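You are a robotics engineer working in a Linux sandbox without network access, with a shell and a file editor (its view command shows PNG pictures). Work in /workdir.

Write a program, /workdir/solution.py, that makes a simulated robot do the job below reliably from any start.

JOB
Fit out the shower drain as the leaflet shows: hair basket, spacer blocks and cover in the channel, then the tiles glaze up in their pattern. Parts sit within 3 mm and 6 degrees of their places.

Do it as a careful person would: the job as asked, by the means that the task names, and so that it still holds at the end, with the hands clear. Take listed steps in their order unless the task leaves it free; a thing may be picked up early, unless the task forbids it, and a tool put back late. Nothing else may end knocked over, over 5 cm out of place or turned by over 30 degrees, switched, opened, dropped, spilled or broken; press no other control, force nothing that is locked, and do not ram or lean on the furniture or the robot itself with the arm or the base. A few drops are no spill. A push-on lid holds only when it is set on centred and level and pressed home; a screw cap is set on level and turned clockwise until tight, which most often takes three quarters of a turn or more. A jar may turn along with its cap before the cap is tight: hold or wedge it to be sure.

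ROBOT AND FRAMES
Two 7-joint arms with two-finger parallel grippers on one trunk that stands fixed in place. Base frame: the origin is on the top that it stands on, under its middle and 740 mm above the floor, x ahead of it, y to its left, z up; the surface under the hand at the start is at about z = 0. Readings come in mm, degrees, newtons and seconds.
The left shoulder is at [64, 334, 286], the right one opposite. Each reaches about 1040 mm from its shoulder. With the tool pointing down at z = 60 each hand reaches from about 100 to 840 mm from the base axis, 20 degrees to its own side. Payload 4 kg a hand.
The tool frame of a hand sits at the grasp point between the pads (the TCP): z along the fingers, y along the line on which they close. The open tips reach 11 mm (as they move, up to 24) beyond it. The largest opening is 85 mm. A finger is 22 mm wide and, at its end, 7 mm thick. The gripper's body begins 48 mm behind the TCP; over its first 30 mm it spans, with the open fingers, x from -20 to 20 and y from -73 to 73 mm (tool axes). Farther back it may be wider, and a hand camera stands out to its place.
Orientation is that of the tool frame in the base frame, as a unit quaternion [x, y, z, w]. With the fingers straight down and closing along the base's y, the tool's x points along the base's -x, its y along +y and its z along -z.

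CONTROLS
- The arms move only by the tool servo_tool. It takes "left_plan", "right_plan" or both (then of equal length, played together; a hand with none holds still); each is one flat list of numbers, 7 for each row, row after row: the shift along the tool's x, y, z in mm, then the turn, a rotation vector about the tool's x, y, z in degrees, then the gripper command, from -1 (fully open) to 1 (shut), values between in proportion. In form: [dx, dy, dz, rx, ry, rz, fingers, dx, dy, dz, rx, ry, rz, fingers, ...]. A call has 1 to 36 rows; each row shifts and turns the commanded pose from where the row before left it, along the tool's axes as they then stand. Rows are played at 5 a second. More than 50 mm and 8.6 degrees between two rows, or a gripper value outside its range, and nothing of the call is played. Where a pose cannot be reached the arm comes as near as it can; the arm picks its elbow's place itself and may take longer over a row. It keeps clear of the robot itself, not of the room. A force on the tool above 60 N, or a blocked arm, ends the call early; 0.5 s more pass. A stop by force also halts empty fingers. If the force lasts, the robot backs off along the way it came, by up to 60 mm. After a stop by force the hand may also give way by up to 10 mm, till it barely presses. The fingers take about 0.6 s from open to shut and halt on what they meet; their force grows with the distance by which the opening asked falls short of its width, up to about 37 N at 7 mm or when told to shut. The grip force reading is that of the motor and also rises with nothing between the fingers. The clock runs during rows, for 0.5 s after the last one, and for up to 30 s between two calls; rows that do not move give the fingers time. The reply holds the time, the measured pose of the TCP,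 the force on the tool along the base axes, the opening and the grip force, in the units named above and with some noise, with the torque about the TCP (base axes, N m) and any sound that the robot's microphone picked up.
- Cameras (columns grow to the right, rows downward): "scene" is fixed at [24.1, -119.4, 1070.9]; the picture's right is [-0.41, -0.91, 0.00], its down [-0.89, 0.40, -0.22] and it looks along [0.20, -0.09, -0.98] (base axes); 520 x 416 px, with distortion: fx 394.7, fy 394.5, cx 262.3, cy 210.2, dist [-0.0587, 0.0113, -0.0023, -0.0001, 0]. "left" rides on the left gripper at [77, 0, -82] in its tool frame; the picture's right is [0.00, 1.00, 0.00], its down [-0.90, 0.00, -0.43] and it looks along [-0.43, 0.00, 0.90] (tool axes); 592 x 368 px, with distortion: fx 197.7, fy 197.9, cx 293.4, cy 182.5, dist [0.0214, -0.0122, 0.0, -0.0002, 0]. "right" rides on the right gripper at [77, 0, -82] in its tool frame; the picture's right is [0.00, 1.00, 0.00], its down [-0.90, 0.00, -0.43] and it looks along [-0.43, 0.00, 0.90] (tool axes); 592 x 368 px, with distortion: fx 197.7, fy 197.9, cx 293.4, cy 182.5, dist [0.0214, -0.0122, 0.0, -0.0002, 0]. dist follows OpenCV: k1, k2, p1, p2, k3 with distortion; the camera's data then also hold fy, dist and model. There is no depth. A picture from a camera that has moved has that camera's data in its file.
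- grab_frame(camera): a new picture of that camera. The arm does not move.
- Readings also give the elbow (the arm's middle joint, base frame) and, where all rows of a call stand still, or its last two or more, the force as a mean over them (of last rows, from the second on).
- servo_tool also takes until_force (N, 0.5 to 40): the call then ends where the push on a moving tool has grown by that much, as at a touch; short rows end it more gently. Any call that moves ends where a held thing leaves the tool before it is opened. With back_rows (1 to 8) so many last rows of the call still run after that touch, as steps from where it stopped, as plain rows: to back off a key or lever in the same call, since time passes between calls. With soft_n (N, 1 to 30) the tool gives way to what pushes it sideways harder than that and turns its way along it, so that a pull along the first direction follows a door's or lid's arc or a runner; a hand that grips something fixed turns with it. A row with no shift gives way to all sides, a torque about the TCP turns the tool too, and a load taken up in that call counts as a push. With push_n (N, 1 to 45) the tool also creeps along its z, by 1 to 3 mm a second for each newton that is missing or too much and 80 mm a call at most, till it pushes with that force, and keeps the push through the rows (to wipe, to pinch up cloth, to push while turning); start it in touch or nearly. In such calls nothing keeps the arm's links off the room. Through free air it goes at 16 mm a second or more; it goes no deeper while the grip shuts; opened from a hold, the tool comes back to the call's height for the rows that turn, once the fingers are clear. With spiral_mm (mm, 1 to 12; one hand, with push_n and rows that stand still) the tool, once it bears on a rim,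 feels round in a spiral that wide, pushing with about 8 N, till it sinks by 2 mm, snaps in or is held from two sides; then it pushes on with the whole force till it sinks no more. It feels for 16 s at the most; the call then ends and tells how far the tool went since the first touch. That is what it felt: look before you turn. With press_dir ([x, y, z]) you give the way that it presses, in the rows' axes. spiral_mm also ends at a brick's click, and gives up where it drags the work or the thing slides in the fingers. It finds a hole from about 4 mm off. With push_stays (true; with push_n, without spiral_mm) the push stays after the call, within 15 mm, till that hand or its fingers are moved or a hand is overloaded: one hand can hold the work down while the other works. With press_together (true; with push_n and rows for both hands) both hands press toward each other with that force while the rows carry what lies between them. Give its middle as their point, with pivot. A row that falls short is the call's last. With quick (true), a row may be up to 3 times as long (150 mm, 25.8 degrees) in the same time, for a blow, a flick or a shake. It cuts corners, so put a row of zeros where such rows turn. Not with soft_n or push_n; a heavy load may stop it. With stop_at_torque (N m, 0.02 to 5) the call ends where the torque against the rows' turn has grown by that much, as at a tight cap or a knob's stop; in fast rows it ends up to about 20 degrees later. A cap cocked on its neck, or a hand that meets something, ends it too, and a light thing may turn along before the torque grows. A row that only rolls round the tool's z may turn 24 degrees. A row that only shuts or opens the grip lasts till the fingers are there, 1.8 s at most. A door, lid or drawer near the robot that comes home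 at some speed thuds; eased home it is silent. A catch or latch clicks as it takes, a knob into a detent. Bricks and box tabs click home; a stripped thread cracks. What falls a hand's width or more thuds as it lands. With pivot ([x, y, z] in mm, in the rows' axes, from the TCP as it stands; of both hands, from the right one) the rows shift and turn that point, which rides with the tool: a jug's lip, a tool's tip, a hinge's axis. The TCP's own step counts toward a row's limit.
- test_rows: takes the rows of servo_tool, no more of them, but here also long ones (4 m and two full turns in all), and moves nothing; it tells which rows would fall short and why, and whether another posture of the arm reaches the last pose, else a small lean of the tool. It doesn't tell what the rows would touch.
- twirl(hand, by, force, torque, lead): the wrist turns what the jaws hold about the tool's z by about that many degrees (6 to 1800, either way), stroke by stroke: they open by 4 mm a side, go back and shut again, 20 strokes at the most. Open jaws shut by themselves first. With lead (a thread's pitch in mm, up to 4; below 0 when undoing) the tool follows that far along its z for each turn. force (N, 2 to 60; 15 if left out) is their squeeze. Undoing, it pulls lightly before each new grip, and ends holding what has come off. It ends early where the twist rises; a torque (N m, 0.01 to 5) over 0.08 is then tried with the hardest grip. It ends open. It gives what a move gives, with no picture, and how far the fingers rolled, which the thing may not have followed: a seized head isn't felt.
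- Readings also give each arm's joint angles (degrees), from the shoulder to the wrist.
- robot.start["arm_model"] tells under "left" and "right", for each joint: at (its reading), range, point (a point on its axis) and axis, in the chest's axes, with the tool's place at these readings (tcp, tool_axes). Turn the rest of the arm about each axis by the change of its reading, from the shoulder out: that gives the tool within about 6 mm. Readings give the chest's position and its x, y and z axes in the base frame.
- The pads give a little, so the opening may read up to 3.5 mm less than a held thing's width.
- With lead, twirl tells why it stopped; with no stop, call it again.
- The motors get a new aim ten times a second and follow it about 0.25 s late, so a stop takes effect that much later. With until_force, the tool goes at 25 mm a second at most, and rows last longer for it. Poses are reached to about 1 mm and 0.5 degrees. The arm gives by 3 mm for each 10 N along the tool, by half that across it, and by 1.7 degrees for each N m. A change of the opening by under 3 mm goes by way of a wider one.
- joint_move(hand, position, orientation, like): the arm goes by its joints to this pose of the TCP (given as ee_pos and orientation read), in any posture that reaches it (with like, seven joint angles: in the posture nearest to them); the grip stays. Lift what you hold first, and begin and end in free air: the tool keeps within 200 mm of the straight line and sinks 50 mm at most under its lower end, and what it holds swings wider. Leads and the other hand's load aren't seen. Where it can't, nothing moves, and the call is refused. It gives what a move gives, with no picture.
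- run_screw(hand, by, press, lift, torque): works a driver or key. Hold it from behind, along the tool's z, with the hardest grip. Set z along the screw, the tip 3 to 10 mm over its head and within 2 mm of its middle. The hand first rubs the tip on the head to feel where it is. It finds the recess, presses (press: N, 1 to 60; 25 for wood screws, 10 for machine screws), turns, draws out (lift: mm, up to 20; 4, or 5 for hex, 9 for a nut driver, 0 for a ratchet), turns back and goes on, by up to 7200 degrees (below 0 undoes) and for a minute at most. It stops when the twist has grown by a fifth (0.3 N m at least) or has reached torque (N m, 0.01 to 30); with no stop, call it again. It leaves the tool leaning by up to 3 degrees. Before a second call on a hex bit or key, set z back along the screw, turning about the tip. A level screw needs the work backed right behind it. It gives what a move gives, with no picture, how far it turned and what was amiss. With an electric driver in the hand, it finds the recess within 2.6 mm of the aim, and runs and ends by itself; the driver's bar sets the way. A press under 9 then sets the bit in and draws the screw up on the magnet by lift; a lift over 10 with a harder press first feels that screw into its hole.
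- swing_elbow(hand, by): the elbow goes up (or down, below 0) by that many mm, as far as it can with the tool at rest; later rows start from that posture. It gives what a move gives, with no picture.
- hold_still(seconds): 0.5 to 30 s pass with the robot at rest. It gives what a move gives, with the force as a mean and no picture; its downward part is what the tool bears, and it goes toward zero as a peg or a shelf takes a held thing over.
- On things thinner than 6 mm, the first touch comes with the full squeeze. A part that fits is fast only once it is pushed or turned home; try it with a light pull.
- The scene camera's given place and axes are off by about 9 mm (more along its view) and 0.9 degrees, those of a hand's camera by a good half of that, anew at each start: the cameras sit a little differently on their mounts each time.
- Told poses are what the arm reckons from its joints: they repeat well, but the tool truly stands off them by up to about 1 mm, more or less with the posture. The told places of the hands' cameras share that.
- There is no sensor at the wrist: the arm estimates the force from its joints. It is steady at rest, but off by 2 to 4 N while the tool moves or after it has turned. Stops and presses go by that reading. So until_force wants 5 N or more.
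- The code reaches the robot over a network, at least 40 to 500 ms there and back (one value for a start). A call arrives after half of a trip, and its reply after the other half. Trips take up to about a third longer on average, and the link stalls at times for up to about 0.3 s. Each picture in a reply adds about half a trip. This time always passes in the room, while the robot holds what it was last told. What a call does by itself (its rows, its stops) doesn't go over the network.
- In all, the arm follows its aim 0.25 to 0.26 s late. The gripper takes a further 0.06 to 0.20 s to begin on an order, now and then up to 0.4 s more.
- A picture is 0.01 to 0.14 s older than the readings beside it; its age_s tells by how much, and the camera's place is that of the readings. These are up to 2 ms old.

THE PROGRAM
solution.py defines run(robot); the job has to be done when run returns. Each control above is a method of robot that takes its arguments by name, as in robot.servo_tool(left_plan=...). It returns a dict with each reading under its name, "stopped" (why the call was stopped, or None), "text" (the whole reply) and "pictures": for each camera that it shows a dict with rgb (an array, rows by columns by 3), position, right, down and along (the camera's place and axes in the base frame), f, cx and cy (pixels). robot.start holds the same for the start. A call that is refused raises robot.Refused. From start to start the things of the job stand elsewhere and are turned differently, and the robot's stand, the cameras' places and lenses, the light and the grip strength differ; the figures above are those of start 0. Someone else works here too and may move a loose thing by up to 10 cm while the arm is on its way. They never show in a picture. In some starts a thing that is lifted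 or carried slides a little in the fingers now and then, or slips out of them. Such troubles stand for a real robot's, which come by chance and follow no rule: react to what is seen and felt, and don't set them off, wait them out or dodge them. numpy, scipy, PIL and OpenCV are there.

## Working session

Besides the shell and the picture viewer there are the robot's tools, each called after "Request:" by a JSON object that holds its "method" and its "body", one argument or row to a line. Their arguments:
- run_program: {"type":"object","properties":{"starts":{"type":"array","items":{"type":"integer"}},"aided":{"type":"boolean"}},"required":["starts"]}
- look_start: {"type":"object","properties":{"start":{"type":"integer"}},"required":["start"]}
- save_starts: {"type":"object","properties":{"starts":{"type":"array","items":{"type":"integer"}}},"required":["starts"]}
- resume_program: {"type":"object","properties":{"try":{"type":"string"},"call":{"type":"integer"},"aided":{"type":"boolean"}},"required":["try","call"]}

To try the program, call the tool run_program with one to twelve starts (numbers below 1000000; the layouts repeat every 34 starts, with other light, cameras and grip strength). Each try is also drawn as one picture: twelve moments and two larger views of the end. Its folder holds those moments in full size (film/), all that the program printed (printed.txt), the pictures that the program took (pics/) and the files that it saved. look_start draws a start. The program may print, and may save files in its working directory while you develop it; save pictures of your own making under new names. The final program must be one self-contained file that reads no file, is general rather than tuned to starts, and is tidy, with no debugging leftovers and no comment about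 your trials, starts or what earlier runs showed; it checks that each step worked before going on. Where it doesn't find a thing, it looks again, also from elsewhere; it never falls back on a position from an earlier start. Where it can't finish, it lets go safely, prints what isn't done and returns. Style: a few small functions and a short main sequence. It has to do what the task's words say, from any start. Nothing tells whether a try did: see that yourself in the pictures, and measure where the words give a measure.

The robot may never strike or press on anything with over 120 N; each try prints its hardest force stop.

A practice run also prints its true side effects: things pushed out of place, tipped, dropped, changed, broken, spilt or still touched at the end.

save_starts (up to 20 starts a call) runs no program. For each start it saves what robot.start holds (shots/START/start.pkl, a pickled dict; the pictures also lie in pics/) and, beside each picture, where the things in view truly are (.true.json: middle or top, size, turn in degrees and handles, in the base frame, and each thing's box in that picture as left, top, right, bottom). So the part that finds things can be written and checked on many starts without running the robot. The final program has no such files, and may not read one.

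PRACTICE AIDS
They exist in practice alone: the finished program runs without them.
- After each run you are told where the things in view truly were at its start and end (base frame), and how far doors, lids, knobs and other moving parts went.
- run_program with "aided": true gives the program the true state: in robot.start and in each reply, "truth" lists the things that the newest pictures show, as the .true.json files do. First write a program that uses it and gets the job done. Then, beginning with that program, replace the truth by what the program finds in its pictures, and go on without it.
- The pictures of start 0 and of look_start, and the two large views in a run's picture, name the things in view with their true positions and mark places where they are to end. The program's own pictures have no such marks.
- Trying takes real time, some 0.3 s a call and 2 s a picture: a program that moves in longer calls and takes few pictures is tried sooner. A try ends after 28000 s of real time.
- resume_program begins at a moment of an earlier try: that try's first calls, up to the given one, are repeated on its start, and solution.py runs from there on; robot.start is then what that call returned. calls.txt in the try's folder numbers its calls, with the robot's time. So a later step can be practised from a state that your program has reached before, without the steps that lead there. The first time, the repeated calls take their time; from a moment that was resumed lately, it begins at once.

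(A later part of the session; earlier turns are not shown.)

```bash
cd /workdir; ls runs/012_start102; cat runs/012_start102/printed.txt | tail -20; tail -5 runs/012_start102/calls.txt | cut -c1-250; free -m; for s in 50 86 139 175 213 249 286 316 368 403 433; do echo "== $s"; grep -h " channel True\| cover True\|held cover\|SEAT cover\|TRY . . cover" runs/012_start$s/dbg.txt | grep -v " 0.0 | .*cover\|cover True ([0-9. -]* 0.0 |" | sed 's/  */ /g' | cut -c1-165 | awk '!/SEAT/ || !seen[$5 $6]++'; done
```

```text
calls.txt
film
film.png
pics
printed.txt
solution.py
24 58.6 s grab_frame
25 63.5 s joint_move
26 63.5 s grab_frame
27 68.7 s joint_move
28 68.8 s grab_frame
               total        used        free      shared  buff/cache   available
Mem:            3984         291        3779          13          77        3693
Swap:              0           0           0
== 50
 209.9 v21,22,23 r channel True (294.4 -383.1 0.0 | -89.9) d [ 0.13 -0.19 0.01] [0.88 0.73 0.64 0.76 0.89] 
 431.3 v34,35,36 r channel True (294.6 -383.2 0.0 | -90.2) d [ 0.67 0.58 -0.17] [0.9 0.73 0.64 0.76 0.95] 
 613.6 v43,44,45 r channel True (294.2 -383.1 0.0 | -90.0) d [0.2 0.76 0.01] [0.89 0.72 0.62 0.79 0.91] 
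 796.8 v52,53,54 r channel True (294.4 -383.0 0.0 | -89.9) d [0.22 0.83 0.03] [0.9 0.73 0.64 0.76 0.91] 
 968.6 v65,66,67 l channel True (295.2 -383.1 0.0 | -90.0) d [0.24 1.58 0.15] [0.82 0.78 0.66 0.76 0.94] 
1138.5 v84 held cover (294.3 -383.3 100.3 | -89.9) dx 0.13 base moved [0. 0. 0.] TRUE [294.0, -383.0, 105.0] -90.0 tilt 0
1144.3 TRY 1 r cover up 0.2 local [-0.01 0.23 0.06] gauge [-0.01 0.23] cam [-1. 0.] cell 0
1148.0 v85 r cover True (294.7 -383.1 60.0 | -89.7) d [0.08 0.07 0.14] [ nan 0.92 nan 0.79 nan] TRUE [295.0, -383.0, 64.0] -90.0 tilt 0
1180.1 v86,87,88 r cover True (294.9 -382.6 60.0 | -89.6) d [-0.46 0.18 0.1 ] [0.81 0.91 0.66 0.78 nan] TRUE [295.0, -383.0, 64.0] -90.0 tilt 0
1180.1 SEAT cover True [-0.4 0.47 0. ] yaw 0.3 tip 0.0
1221.7 v89,90,91 l cover True (295.5 -382.9 60.0 | -89.7) d [ 0.31 0.62 -0.03] [0.98 0.86 0.49 0.76 nan] TRUE [295.0, -383.0, 64.0] -90.0 tilt 0
1827.5 v145,146,147 r cover True (295.0 -382.7 60.0 | -89.7) d [ 0.08 -0.64 0.06] [0.8 0.97 nan 0.98 nan] TRUE [296.0, -383.0, 64.0] -90.0 tilt 0
1827.5 SEAT cover True [-0.3 0.61 0. ] yaw 0.2 tip 0.0
== 86
 137.3 v11,12,13 r channel True (294.5 -382.9 0.0 | -89.8) d [ 1.02 -0.21 0.11] [0.88 0.67 0.71 0.77 0.93] 
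 440.8 v34,35,36 r channel True (294.6 -382.7 0.0 | -89.7) d [-0.22 1.13 0.2 ] [0.89 0.66 0.62 0.76 0.94] 
 520.7 v41,42,43 l channel True (294.2 -384.2 0.0 | -90.1) d [ 1.62 0.24 -0.11] [0.76 0.8 0.43 0.73 0.87] 
 598.1 v50 held cover (294.5 -382.4 100.1 | 90.2) dx 0.01 base moved [0. 0. 0.] TRUE [295.0, -383.0, 104.0] 91.0 tilt 1
 603.6 TRY 1 r cover up 0.4 local [ 0.48 0.28 -0.05] gauge [0.48 0.28] cam [-1. 0.] cell 0
 607.6 v51 r cover True (294.7 -382.2 60.0 | 90.6) d [-0.03 -0.46 0.32] [0.94 0.65 nan 0.72 nan] TRUE [295.0, -383.0, 64.0] 91.0 tilt 0
 638.4 v52,53,54 r cover True (294.3 -383.3 60.0 | 90.6) d [-1.08 0.41 0.05] [0.69 0.63 0.81 0.84 nan] TRUE [295.0, -383.0, 64.0] 91.0 tilt 0
 638.4 SEAT cover True [ 0.64 -0.23 0. ] yaw 0.3 tip 0.0
 681.4 v55,56,57 l cover True (293.9 -384.3 60.0 | 90.4) d [-0.97 0.45 -0.21] [0.55 0.65 0.95 0.87 nan] TRUE [295.0, -383.0, 64.0] 91.0 tilt 0
 951.5 v82,83,84 r cover True (294.2 -383.2 60.0 | 90.7) d [-0.62 -0.03 0.07] [ nan 0.97 nan 0.95 nan] TRUE [295.0, -383.0, 64.0] 90.0 tilt 0
 951.5 SEAT cover True [ 0.53 -0.32 0. ] yaw 0.4 tip 0.0
== 139
 125.8 v11,12,13 l channel True (195.2 -182.9 0.0 | -89.9) d [-0.33 -0.14 0.21] [0.68 0.76 0.64 0.7 0.85] 
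 318.5 v31 held cover (195.2 -183.2 99.9 | 90.0) dx 0.18 base moved [ 0. 0. -0.] TRUE [195.0, -184.0, 104.0] -90.0 tilt 0
 324.2 TRY 1 l cover up -0.3 local [-0.86 -0.13 -0.15] gauge [-0.86 -0.13] cam [-1. 0.] cell 0
 328.4 v32 l cover True (195.7 -184.8 60.0 | 90.1) d [-0.98 -0.37 0.12] [ nan 0.65 nan 0.79 nan] TRUE [195.0, -186.0, 64.0] -90.0 tilt 0
 351.2 v33,34,35 l cover True (196.0 -185.5 60.0 | 90.1) d [-0.7 -0.32 -0.02] [0.68 0.75 0.92 0.89 nan] TRUE [195.0, -186.0, 64.0] -90.0 tilt 0
 351.2 SEAT cover False [ 2.54 0.81 -0. ] yaw -0.0 tip 0.0
 359.6 v36 l cover True (195.9 -185.2 60.0 | 90.1) d [0.31 0.04 0.04] [ nan 0.57 nan 0.78 nan] TRUE [195.0, -186.0, 64.0] -90.0 tilt 0
 361.6 v37 l cover True (195.7 -184.7 60.0 | 90.1) d [ 0.43 0.25 -0.05] [ nan 0.66 nan 0.8 nan] TRUE [195.0, -186.0, 64.0] -90.0 tilt 0
 368.2 v38 held cover (194.9 -182.8 100.2 | 90.3) dx 0.06 base moved [ 0. 0. -0.] TRUE [195.0, -184.0, 104.0] -90.0 tilt 0
 374.6 TRY 1 l cover up 0.4 local [ 0.14 -0.3 0.18] gauge [ 0.14 -0.3 ] cam [-1. 0.] cell 0
 378.8 v39 l cover True (195.8 -183.2 60.0 | 90.6) d [-0.37 -0.31 0.25] [ nan 0.63 nan 0.79 nan] TRUE [196.0, -184.0, 64.0] -90.0 tilt 0
 401.6 v40,41,42 l cover True (196.1 -184.2 60.0 | 90.5) d [-1.02 -0.3 -0.07] [0.48 0.74 0.92 0.89 nan] TRUE [196.0, -184.0, 64.0] -90.0 tilt 0
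 401.6 SEAT cover False [1.25 0.91 0. ] yaw 0.4 tip 0.0
 409.9 v43 l cover True (196.0 -183.9 60.0 | 90.5) d [ 0.26 0.12 -0.03] [ nan 0.6 nan 0.77 nan] TRUE [196.0, -184.0, 64.0] -90.0 tilt 0
 411.9 v44 l cover True (195.8 -183.3 60.0 | 90.5) d [0.61 0.21 0.02] [ nan 0.67 nan 0.8 nan] TRUE [196.0, -184.0, 64.0] -90.0 tilt 0
 417.9 v45 held cover (195.8 -182.8 99.9 | 90.3) dx 0.30 base moved [ 0. 0. -0.] TRUE [196.0, -184.0, 104.0] -90.0 tilt 0
 423.5 TRY 1 l cover up -0.0 local [-0.38 0.07 0.18] gauge [-0.38 0.07] cam [-1. 0.] cell 0
 427.7 v46 l cover True (194.9 -183.4 60.0 | 90.5) d [-0.04 0.22 0.22] [ nan 0.69 nan 0.8 nan] TRUE [195.0, -184.0, 64.0] -90.0 tilt 0
 450.7 v47,48,49 l cover True (195.2 -184.4 60.0 | 90.6) d [-1.01 -0.35 0.01] [0.5 0.69 0.91 0.86 nan] TRUE [195.0, -184.0, 64.0] -90.0 tilt 0
 450.7 SEAT cover False [1.43 0.06 0. ] yaw 0.4 tip 0.0
 458.9 v50 l cover True (195.1 -184.1 60.0 | 90.5) d [ 0.29 0.1 -0.03] [ nan 0.58 nan 0.78 nan] TRUE [195.0, -184.0, 64.0] -90.0 tilt 0
 460.8 v51 l cover True (195.1 -183.2 60.0 | 90.5) d [ 0.9 0.05 -0.05] [ nan 0.65 nan 0.79 nan] TRUE [195.0, -184.0, 64.0] -90.0 tilt 0
 467.8 v52 held cover (195.0 -183.2 100.0 | 90.5) dx 0.39 base moved [ 0. 0. -0.] TRUE [195.0, -184.0, 104.0] -90.0 tilt 0
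 473.5 TRY 1 l cover up 0.2 local [-0.66 0. -0.23] gauge [-0.66 0. ] cam [-1. 0.] cell 0
 477.4 v53 l cover True (195.3 -183.6 60.0 | 90.0) d [-0.03 -0.15 0.08] [ nan 0.63 nan 0.79 nan] TRUE [195.0, -185.0, 64.0] -90.0 tilt 0
 500.4 v54,55,56 l cover True (195.4 -184.4 60.0 | 89.9) d [-0.74 -0.07 -0.06] [0.52 0.73 0.9 0.85 nan] TRUE [195.0, -185.0, 64.0] -90.0 tilt 0
 500.4 SEAT cover True [1.43 0.21 0. ] yaw -0.2 tip 0.0
 651.9 v68,69,70 r cover True (194.7 -184.1 60.0 | 89.9) d [-0.28 0.12 0.12] [0.34 0.73 0.95 0.97 nan] TRUE [195.0, -185.0, 64.0] -90.0 tilt 0
 836.1 v87,88,89 l cover True (195.1 -184.8 60.0 | 90.0) d [-0.3 0.03 0.05] [0.73 0.94 0.5 0.91 nan] TRUE [195.0, -185.0, 64.0] -90.0 tilt 0
 836.1 SEAT cover True [ 1.82 -0.06 0. ] yaw -0.2 tip 0.0
== 175
 135.0 v11,12,13 r channel True (195.1 -183.4 0.0 | -90.0) d [ 0.31 -0.43 0.09] [0.93 0.68 0.63 0.71 0.97] 
 209.8 v18,19,20 l channel True (194.6 -183.9 0.0 | -90.1) d [ 0.16 0.14 -0.06] [0.64 0.74 0.67 0.74 0.9 ] 
 311.5 v31 held cover (194.2 -183.9 100.2 | 89.7) dx 0.31 base moved [ 0. 0. -0.] TRUE [195.0, -182.0, 104.0] -90.0 tilt 0
 317.5 TRY 1 l cover up -0.2 local [-0.72 -0.41 -0.02] gauge [-0.72 -0.41] cam [-1. 0.] cell 0
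 322.3 v32 l cover True (194.8 -183.0 60.0 | 90.1) d [1.61 0.19 0.17] [ nan 0.63 nan 0.78 nan] TRUE [195.0, -183.0, 64.0] -90.0 tilt 0
 349.7 v33,34,35 l cover True (195.0 -183.6 60.0 | 90.1) d [-0.63 -0.15 -0.01] [0.67 0.7 0.95 0.81 nan] TRUE [195.0, -183.0, 64.0] -90.0 tilt 0
 349.7 SEAT cover True [-0.26 0.38 -0. ] yaw 0.1 tip 0.0
 532.3 v42,43,44 r cover True (195.7 -183.3 60.0 | 89.9) d [-0.14 -0.98 -0.12] [0.68 0.62 0.9 0.82 nan] TRUE [195.0, -183.0, 64.0] -90.0 tilt 0
 624.3 v50,51,52 l cover True (195.0 -183.5 60.0 | 90.1) d [-0.23 0.73 0.15] [0.72 0.71 0.94 0.83 nan] TRUE [195.0, -183.0, 64.0] -90.0 tilt 0
 923.0 v71,72,73 l cover True (195.0 -183.7 60.0 | 90.1) d [-0.82 -0.2 -0.02] [0.55 0.76 0.93 0.86 nan] TRUE [195.0, -183.0, 64.0] -90.0 tilt 0
1000.2 v78,79,80 r cover True (195.7 -183.4 60.0 | 90.0) d [-0.57 -1.18 -0.02] [0.72 0.84 0.96 0.94 nan] TRUE [196.0, -183.0, 64.0] -90.0 tilt 0
1109.1 v89,90,91 r cover True (195.5 -183.9 60.0 | 90.1) d [-0.08 -0.94 0.02] [0.54 0.98 nan 0.92 nan] TRUE [196.0, -183.0, 64.0] -90.0 tilt 0
1109.1 SEAT cover True [ 0.51 0.38 -0. ] yaw 0.1 tip 0.0
== 213
 135.2 v11,12,13 r channel True (295.0 -383.0 0.0 | -89.9) d [0.85 0.22 0.06] [0.87 0.69 0.65 0.79 0.97] 
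 303.7 v26,27,28 l channel True (295.3 -383.9 0.0 | -90.0) d [0.89 1.29 0.02] [0.79 0.77 0.49 0.73 0.79] 
 394.1 v38 held cover (295.1 -382.8 100.1 | 90.3) dx 0.08 base moved [ 0. -0. 0.] TRUE [295.0, -383.0, 104.0] -90.0 tilt 0
 399.8 TRY 1 r cover up 0.4 local [ 0.07 0.01 -0.1 ] gauge [0.07 0.01] cam [-1. 0.] cell 0
 403.8 v39 r cover True (295.5 -382.6 60.0 | 90.3) d [ 0.38 -0.5 0.25] [0.92 0.67 nan 0.73 nan] TRUE [296.0, -383.0, 64.0] -90.0 tilt 0
 433.6 v40,41,42 r cover True (295.8 -383.0 60.0 | 90.2) d [-0.46 -0.3 -0.03] [0.66 0.66 0.87 0.81 nan] TRUE [296.0, -383.0, 64.0] -90.0 tilt 0
 433.6 SEAT cover True [ 0.01 0.79 -0. ] yaw 0.1 tip 0.0
 476.5 v43,44,45 l cover True (295.6 -383.6 60.0 | 90.1) d [-0.52 0.16 -0.12] [0.56 0.65 0.94 0.85 nan] TRUE [296.0, -383.0, 64.0] -90.0 tilt 0
1001.4 v80,81,82 r cover True (295.3 -383.3 60.0 | 90.3) d [-0.02 0.42 0.07] [ nan 0.98 0.6 0.97 nan] TRUE [295.0, -383.0, 64.0] -90.0 tilt 0
1001.4 SEAT cover True [ 0.26 0.26 -0. ] yaw 0.2 tip 0.0
== 249
 135.4 v11,12,13 r channel True (294.2 -382.3 0.0 | -89.7) d [0.79 0.18 0.16] [0.9 0.68 0.48 0.71 0.93] 
 250.3 v22,23,24 l channel True (294.3 -384.7 0.0 | -90.1) d [ 2.51 1.34 -0.18] [0.75 0.8 0.46 0.76 0.77] 
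 343.5 v34 held cover (293.9 -384.4 100.3 | 89.9) dx 0.31 base moved [0. 0. 0.] TRUE [294.0, -385.0, 105.0] 90.0 tilt 1
 349.4 TRY 1 l cover up 0.2 local [-0.09 0.06 -0.14] gauge [-0.09 0.06] cam [-1. 0.] cell 0
 353.3 v35 l cover True (294.5 -385.1 60.0 | 89.6) d [-0.28 -0.27 -0.13] [ nan 0.67 nan 0.86 nan] TRUE [295.0, -385.0, 64.0] 90.0 tilt 0
 386.8 v36,37,38 l cover True (294.6 -385.6 60.0 | 89.5) d [-0.5 -0.11 -0.12] [0.75 0.72 0.95 0.8 nan] TRUE [295.0, -385.0, 64.0] 90.0 tilt 0
 386.8 SEAT cover False [0.87 0.32 0. ] yaw -0.4 tip 0.0
 398.5 v39 l cover True (294.4 -384.7 60.0 | 89.6) d [0.89 0.25 0.07] [ nan 0.62 nan 0.79 nan] TRUE [295.0, -385.0, 64.0] 90.0 tilt 0
 400.5 v40 l cover True (294.6 -384.7 60.0 | 89.7) d [-0.03 -0.24 0.12] [ nan 0.63 nan 0.89 nan] TRUE [295.0, -385.0, 64.0] 90.0 tilt 0
 407.2 v41 held cover (294.7 -384.2 100.8 | 89.9) dx 0.39 base moved [0. 0. 0.] TRUE [295.0, -385.0, 105.0] 90.0 tilt 0
 412.9 TRY 1 l cover up 0.1 local [-0.05 -0. 0.03] gauge [-0.05 -0. ] cam [-1. 0.] cell 0
 417.9 v42 l cover True (294.0 -385.4 60.0 | 89.6) d [-0.68 0.28 -0.27] [ nan 0.67 nan 0.86 nan] TRUE [295.0, -386.0, 64.0] 90.0 tilt 0
 451.1 v43,44,45 l cover True (294.1 -385.9 60.0 | 89.5) d [-0.42 -0.12 -0.13] [0.75 0.72 0.93 0.82 nan] TRUE [295.0, -386.0, 64.0] 90.0 tilt 0
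 451.1 SEAT cover False [ 1.14 -0.15 0. ] yaw -0.4 tip 0.0
 462.5 v46 l cover True (294.0 -385.5 60.0 | 89.7) d [0.36 0.11 0.18] [ nan 0.65 nan 0.79 nan] TRUE [295.0, -386.0, 64.0] 90.0 tilt 0
 464.5 v47 l cover True (294.1 -385.4 60.0 | 89.7) d [ 0.12 -0.1 -0.01] [ nan 0.72 nan 0.89 nan] TRUE [295.0, -386.0, 64.0] 90.0 tilt 0
 470.4 v48 held cover (294.1 -384.6 99.2 | 89.2) dx 0.10 base moved [0. 0. 0.] TRUE [294.0, -385.0, 104.0] 90.0 tilt 0
 475.9 TRY 1 l cover up 0.1 local [-0.83 -0.54 0.12] gauge [-0.83 -0.54] cam [-1. 0.] cell 0
 480.2 v49 l cover True (294.4 -385.5 60.0 | 90.5) d [0. 0.39 0.54] [ nan 0.69 nan 0.88 nan] TRUE [295.0, -386.0, 64.0] 90.0 tilt 0
 513.4 v50,51,52 l cover True (294.8 -386.2 60.0 | 90.3) d [-0.64 -0.35 -0.25] [0.74 0.71 0.96 0.86 nan] TRUE [295.0, -386.0, 64.0] 90.0 tilt 0
 513.4 SEAT cover False [1.46 0.51 0. ] yaw 0.4 tip 0.0
 524.8 v53 l cover True (294.7 -385.6 60.0 | 90.5) d [0.53 0.12 0.17] [ nan 0.63 nan 0.8 nan] TRUE [295.0, -386.0, 64.0] 90.0 tilt 0
 526.7 v54 l cover True (294.7 -385.8 60.0 | 90.5) d [-0.11 0. 0.01] [ nan 0.72 nan 0.87 nan] TRUE [295.0, -386.0, 64.0] 90.0 tilt 0
 533.7 v55 held cover (294.6 -384.0 99.9 | 89.9) dx 0.28 base moved [0. 0. 0.] TRUE [295.0, -385.0, 104.0] 90.0 tilt 0
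 539.3 TRY 1 l cover up 0.1 local [-0.61 0.09 0.03] gauge [-0.61 0.09] cam [-1. 0.] cell 0
 543.3 v56 l cover True (294.7 -385.7 60.0 | 89.9) d [-0.35 -0.45 0. ] [ nan 0.71 nan 0.82 nan] TRUE [295.0, -386.0, 64.0] 90.0 tilt 0
 576.4 v57,58,59 l cover True (294.5 -386.3 60.0 | 89.8) d [-0.61 0.17 -0.15] [0.71 0.73 0.96 0.87 nan] TRUE [295.0, -386.0, 64.0] 90.0 tilt 0
 576.4 SEAT cover True [1.58 0.18 0. ] yaw -0.1 tip 0.0
 644.7 v64,65,66 r cover True (294.3 -384.7 60.0 | 90.1) d [ 0.74 -0.01 0.26] [0.72 0.7 0.93 0.86 nan] TRUE [295.0, -386.0, 64.0] 90.0 tilt 0
 924.7 v92,93,94 r cover True (294.6 -385.0 60.0 | 90.1) d [-0.54 -0.06 0.08] [ nan 0.93 0.8 0.95 nan] TRUE [295.0, -386.0, 64.0] 90.0 tilt 0
 924.7 SEAT cover True [ 2.61 0.35 -0. ] yaw -0.1 tip 0.0
== 286
 114.0 v11,12,13 l channel True (195.3 -232.9 0.0 | -89.9) d [-0.23 0.41 -0.03] [0.73 0.81 0.72 0.68 0.75] 
 287.8 v31 held cover (194.8 -232.5 99.7 | 90.2) dx 0.15 base moved [0. 0. 0.] TRUE [195.0, -233.0, 104.0] -90.0 tilt 0
 292.8 TRY 1 l cover up -0.4 local [-0.67 0.08 0.03] gauge [-0.67 0.08] cam [-1. 0.] cell 0
 296.7 v32 l cover True (195.5 -233.5 60.0 | 90.1) d [ 0. -0.28 -0.05] [ nan 0.65 nan 0.77 nan] TRUE [195.0, -234.0, 64.0] -90.0 tilt 0
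 318.4 v33,34,35 l cover True (195.9 -234.1 60.0 | 90.2) d [-0.6 -0.41 0.07] [0.69 0.69 0.94 0.78 nan] TRUE [195.0, -234.0, 64.0] -90.0 tilt 0
 318.4 SEAT cover False [1.27 0.61 0. ] yaw 0.0 tip 0.0
 326.2 v36 l cover True (195.4 -233.7 60.0 | 90.0) d [ 0.42 0.59 -0.19] [ nan 0.68 nan 0.71 nan] TRUE [195.0, -234.0, 64.0] -90.0 tilt 0
 327.9 v37 l cover True (195.2 -233.5 60.0 | 90.1) d [0.23 0.11 0.06] [ nan 0.64 nan 0.77 nan] TRUE [195.0, -234.0, 64.0] -90.0 tilt 0
 333.5 v38 held cover (194.8 -233.7 100.0 | 90.4) dx 0.15 base moved [0. 0. 0.] TRUE [195.0, -235.0, 104.0] -90.0 tilt 0
 338.7 TRY 1 l cover up -0.1 local [-0.5 0.34 0.19] gauge [-0.5 0.34] cam [-1. 0.] cell 0
 342.4 v39 l cover True (195.0 -233.6 60.0 | 90.0) d [-0.22 -0.01 -0.28] [ nan 0.61 nan 0.75 nan] TRUE [195.0, -234.0, 64.0] -90.0 tilt 0
 364.1 v40,41,42 l cover True (195.6 -234.3 60.0 | 90.2) d [-0.68 -0.56 0.2 ] [0.63 0.62 0.94 0.77 nan] TRUE [195.0, -234.0, 64.0] -90.0 tilt 0
 364.1 SEAT cover True [1.4 0.23 0. ] yaw 0.1 tip 0.0
 459.0 v51,52,53 r cover True (194.8 -234.3 60.0 | 90.1) d [-0.86 0.02 0.13] [0.72 0.72 0.97 0.77 nan] TRUE [195.0, -234.0, 64.0] -90.0 tilt 0
 676.6 v70,71,72 l cover True (195.1 -234.2 60.0 | 90.0) d [-0.53 -0.51 -0.06] [0.33 0.92 0.5 0.87 nan] TRUE [195.0, -235.0, 64.0] -90.0 tilt 0
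 676.6 SEAT cover True [ 1.33 -0.28 0. ] yaw -0.1 tip 0.0
== 316
 123.7 v11,12,13 l channel True (194.8 -383.0 0.0 | -90.1) d [ 0.01 0.07 -0.03] [0.76 0.65 0.54 0.66 0.77] 
 253.1 v22,23,24 r channel True (194.9 -383.2 0.0 | -90.0) d [ 0.93 -0.16 0.17] [0.69 0.64 0.68 0.73 0.84] 
 379.4 v35 held cover (195.3 -382.7 100.0 | 89.7) dx 0.03 base moved [0. 0. 0.] TRUE [195.0, -384.0, 104.0] 90.0 tilt 0
 385.7 TRY 1 l cover up 0.4 local [-0.01 -0.8 0.27] gauge [-0.01 -0.8 ] cam [0. 0.] cell -0
 389.9 v36 l cover True (195.9 -382.2 60.0 | 90.5) d [ 0.85 -0.31 0.31] [ nan 0.66 0.92 0.66 nan] TRUE [196.0, -384.0, 64.0] 91.0 tilt 0
 420.6 v37,38,39 l cover True (195.9 -383.1 60.0 | 90.6) d [-0.97 0.09 0.14] [0.36 0.67 0.94 0.73 nan] TRUE [196.0, -384.0, 64.0] 91.0 tilt 0
 420.6 SEAT cover False [ 0.13 1.03 -0. ] yaw 0.7 tip 0.0
 429.1 v40 l cover True (195.8 -384.1 60.0 | 90.6) d [-0.92 0.07 -0.02] [ nan 0.63 nan 0.64 nan] TRUE [196.0, -384.0, 64.0] 91.0 tilt 0
 431.0 v41 l cover True (195.9 -383.1 60.0 | 90.5) d [ 0.96 -0.17 -0.14] [ nan 0.71 nan 0.76 nan] TRUE [196.0, -384.0, 64.0] 91.0 tilt 0
 436.8 v42 held cover (196.4 -383.2 100.8 | 90.6) dx 0.63 base moved [0. 0. 0.] TRUE [196.0, -384.0, 105.0] 91.0 tilt 0
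 438.9 TRY 1 l cover up 24.9 local [ 0.58 -0.42 0.2 ] gauge [ 0.58 -0.42] cam [-1. 0.] cell 0
 444.4 TRY 2 l cover up 0.0 local [ 0.51 0.24 -0.3 ] gauge [0.51 0.24] cam [-1. 0.] cell 0
 448.3 v43 l cover True (194.9 -382.6 60.0 | 89.7) d [-0.09 -0.28 0.07] [ nan 0.68 nan 0.7 nan] TRUE [195.0, -384.0, 64.0] 90.0 tilt 0
 476.0 v44,45,46 l cover True (194.8 -382.9 60.0 | 89.7) d [-0.25 0.06 0.05] [0.42 0.64 0.93 0.74 nan] TRUE [195.0, -384.0, 64.0] 90.0 tilt 0
 476.0 SEAT cover True [-0.17 -0.02 0. ] yaw -0.2 tip 0.0
== 368
 135.0 v11,12,13 r channel True (295.0 -483.2 0.0 | -90.0) d [1.3 0.16 0.08] [0.76 0.65 0.46 0.62 0.87] 
 329.1 v32 held cover (294.6 -483.1 100.2 | 89.8) dx 0.11 base moved [0. 0. 0.] TRUE [294.0, -484.0, 104.0] -90.0 tilt 0
 335.0 TRY 1 r cover up 0.3 local [-0.06 -0.37 -0.12] gauge [-0.06 -0.37] cam [-1. 0.] cell -0
 338.9 v33 r cover True (295.8 -483.7 60.0 | 89.7) d [-0.44 -0.43 -0.19] [ nan 0.67 nan 0.79 nan] TRUE [296.0, -485.0, 64.0] -90.0 tilt 0
 367.5 v34,35,36 r cover True (296.0 -484.3 60.0 | 89.6) d [-0.57 -0.16 -0.08] [0.5 0.75 0.94 0.89 nan] TRUE [296.0, -485.0, 64.0] -90.0 tilt 0
 367.5 SEAT cover False [1.07 0.96 0. ] yaw -0.4 tip 0.0
 378.7 v37 r cover True (296.1 -483.9 60.0 | 89.8) d [ 0.41 -0.06 0.13] [0.81 0.61 nan 0.74 nan] TRUE [296.0, -485.0, 64.0] -90.0 tilt 0
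 380.6 v38 r cover True (296.1 -483.8 60.0 | 89.7) d [ 0.07 -0. -0.02] [0.76 0.68 nan 0.76 nan] TRUE [296.0, -485.0, 64.0] -90.0 tilt 0
 387.1 v39 held cover (295.4 -483.3 100.3 | 90.0) dx 0.08 base moved [0. 0. 0.] TRUE [295.0, -484.0, 105.0] -90.0 tilt 0
 392.9 TRY 1 r cover up 0.3 local [ 0.34 0.43 -0.04] gauge [0.34 0.43] cam [-1. 0.] cell -0
 397.0 v40 r cover True (295.3 -483.4 60.0 | 90.2) d [-0.51 -0.68 0.22] [0.92 0.62 nan 0.74 nan] TRUE [295.0, -484.0, 64.0] -90.0 tilt 0
 424.5 v41,42,43 r cover True (294.8 -483.6 60.0 | 90.1) d [-0.17 0.47 -0.13] [0.74 0.74 0.76 0.83 nan] TRUE [295.0, -484.0, 64.0] -90.0 tilt 0
 424.5 SEAT cover True [ 0.34 -0.21 0. ] yaw 0.0 tip 0.0
 625.8 v64,65,66 l cover True (293.9 -484.6 60.0 | 90.2) d [-1.35 1.06 -0.11] [0.63 0.66 nan 0.91 nan] TRUE [295.0, -484.0, 64.0] -90.0 tilt 0
 733.0 v75,76,77 r cover True (295.1 -487.8 60.0 | 90.1) d [-3.11 0.41 -0.03] [0.36 0.95 0.13 0.97 nan] TRUE [295.0, -484.0, 64.0] -90.0 tilt 0
 733.0 SEAT cover False [4.54 0.09 0. ] yaw 0.1 tip 0.0
 744.3 v78 r cover True (294.9 -488.4 60.0 | 90.2) d [-0.64 0.18 0.01] [ nan 0.83 nan 0.93 nan] TRUE [295.0, -484.0, 64.0] -90.0 tilt 0
 746.0 v79 r cover True (295.0 -486.9 60.0 | 90.1) d [ 1.55 -0.02 -0.04] [ nan 0.85 nan 0.91 nan] TRUE [295.0, -484.0, 64.0] -90.0 tilt 0
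 751.6 v80 held cover (295.3 -487.3 100.1 | 90.2) dx 0.34 base moved [0. 0. 0.] TRUE [295.0, -484.0, 104.0] -90.0 tilt 0
 757.5 TRY 1 r cover up 0.4 local [0.1 0.79 0.22] gauge [0.1 0.79] cam [-1. 0.] cell -0
 761.4 v81 r cover True (294.7 -482.5 60.0 | 90.1) d [ 0.66 -0.5 -0.15] [ nan 0.79 nan 0.93 nan] TRUE [295.0, -480.0, 64.0] -90.0 tilt 0
 788.9 v82,83,84 r cover True (294.7 -482.4 60.0 | 90.1) d [ 0.1 -0.01 0.01] [ nan 0.95 nan 0.96 nan] TRUE [295.0, -480.0, 64.0] -90.0 tilt 0
 788.9 SEAT cover True [-0.87 -0.28 0. ] yaw 0.1 tip 0.0
== 403
 130.5 v11,12,13 l channel True (295.4 -384.3 0.0 | -90.0) d [1.71 0.45 0.03] [0.84 0.81 0.55 0.68 0.84] 
 593.1 v37,38,39 r channel True (294.7 -383.6 0.0 | -89.9) d [-0.62 -0.65 0.1 ] [0.88 0.65 0.64 0.7 0.83] 
 715.9 v50 held cover (294.6 -384.3 100.8 | 89.8) dx 0.32 base moved [ 0. 0. -0.] TRUE [295.0, -385.0, 105.0] -90.0 tilt 0
 721.6 TRY 1 r cover up 0.2 local [0.08 0.07 0.29] gauge [0.08 0.07] cam [-1. 0.] cell 0
 725.4 v51 r cover True (295.2 -383.7 60.0 | 90.5) d [-0.15 -0.57 0.04] [0.85 0.64 nan 0.73 nan] TRUE [295.0, -384.0, 64.0] -90.0 tilt 0
 755.1 v52,53,54 r cover True (295.0 -384.4 60.0 | 90.4) d [-0.71 0.19 -0.09] [0.69 0.67 0.95 0.77 nan] TRUE [295.0, -384.0, 64.0] -90.0 tilt 0
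 755.1 SEAT cover True [0.78 0.31 0. ] yaw 0.2 tip 0.0
 798.2 v55,56,57 l cover True (295.6 -384.8 60.0 | 90.2) d [-0.4 -0.6 -0.18] [0.68 0.63 0.81 0.78 nan] TRUE [295.0, -384.0, 64.0] -90.0 tilt 0
1236.6 v88,89,90 r cover True (294.6 -385.2 60.0 | 90.4) d [1.14 1.06 0.2 ] [ nan 0.85 0.95 0.89 nan] TRUE [295.0, -385.0, 64.0] -90.0 tilt 0
1323.4 v95,96,97 l cover True (294.9 -385.3 60.0 | 90.4) d [-0.62 -0.51 -0.11] [0.73 0.91 0.5 0.92 nan] TRUE [295.0, -385.0, 64.0] -90.0 tilt 0
1323.4 SEAT cover True [ 1.03 -0.41 0. ] yaw 0.4 tip 0.0
== 433
 135.4 v11,12,13 l channel True (294.7 -383.0 0.0 | -90.2) d [ 0.13 -1.03 -0.1 ] [0.78 0.81 0.6 0.68 0.94] 
 256.6 v22,23,24 r channel True (295.4 -384.6 0.0 | -89.9) d [1.58 0.69 0.26] [0.86 0.72 0.26 0.68 0.75] 
 393.7 v35 held cover (294.9 -383.9 99.8 | 90.0) dx 0.55 base moved [ 0. 0. -0.] TRUE [295.0, -384.0, 104.0] -90.0 tilt 0
 400.0 TRY 1 r cover up 0.3 local [ 0.24 0.06 -0. ] gauge [0.24 0.06] cam [-1. 0.] cell -0
 404.4 v36 r cover True (295.8 -384.9 60.0 | 90.3) d [-0.48 -0.47 0.22] [0.91 0.6 nan 0.79 nan] TRUE [295.0, -385.0, 64.0] -90.0 tilt 0
 436.1 v37,38,39 r cover True (295.9 -385.0 60.0 | 90.2) d [-0.17 -0.11 -0.07] [0.76 0.72 0.93 0.81 nan] TRUE [295.0, -385.0, 64.0] -90.0 tilt 0
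 436.1 SEAT cover True [ 0.41 0.53 -0. ] yaw 0.1 tip 0.0
 480.6 v40,41,42 l cover True (294.8 -385.0 60.0 | 90.0) d [ 0.07 1.09 -0.25] [0.71 0.63 0.92 0.81 nan] TRUE [295.0, -385.0, 64.0] -90.0 tilt 0
```

```bash
cd /workdir; ls; ls dev dev/src runs | head -150; wc -l dev/src/*.py
```

```text
dev
pics
runs
shots
solution.py
start0
dev:
a.png
b.png
ba1.py
ba2.py
base.py
build.sh
c.png
cam.py
load.py
m0.png
m18.png
m27.png
m9.png
meas.py
meas2.py
meas3.py
montage.py
mount10.pkl
mount14.pkl
mount3.pkl
mount31.pkl
off3.npy
show.py
solution_009.py
solution_011.py
src
t1.py
t10.py
t11.py
t12.py
t13.py
t14.py
t15.py
t16.py
t17.py
t18.py
t19.py
t2.py
t20.py
t21.py
t22.py
t23.py
t24.py
t25.py
t26.py
t27.py
t28.py
t29.py
t3.py
t30.py
t31.py
t32.py
t33.py
t4.py
t5.py
t6.py
t7.py
t8.py
t9.py
tail_debug.py
tail_survey.py
tkin.py
v.png
v1.png
v2.png
view.py
views3.pkl

dev/src:
a_geom.py
b_arm.py
c_route.py
d_view.py
e_model.py
ee_calib.py
f_scene.py
g_plan.py
h_act.py

runs:
003_start3
004_start3
005_start3
006_start3
007_start10
007_start14
007_start3
007_start31
008_start19
008_start6
008_start8
009_start17
009_start19
009_start32
009_start8
010_start8
011_start16
011_start17
011_start19
011_start31
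011_start32
011_start8
012_start102
012_start139
012_start175
012_start213
012_start249
012_start286
012_start316
012_start368
012_start403
012_start433
012_start50
012_start86
  105 dev/src/a_geom.py
  169 dev/src/b_arm.py
   44 dev/src/c_route.py
   93 dev/src/d_view.py
  249 dev/src/e_model.py
   58 dev/src/ee_calib.py
  141 dev/src/f_scene.py
  162 dev/src/g_plan.py
  311 dev/src/h_act.py
 1332 total
```

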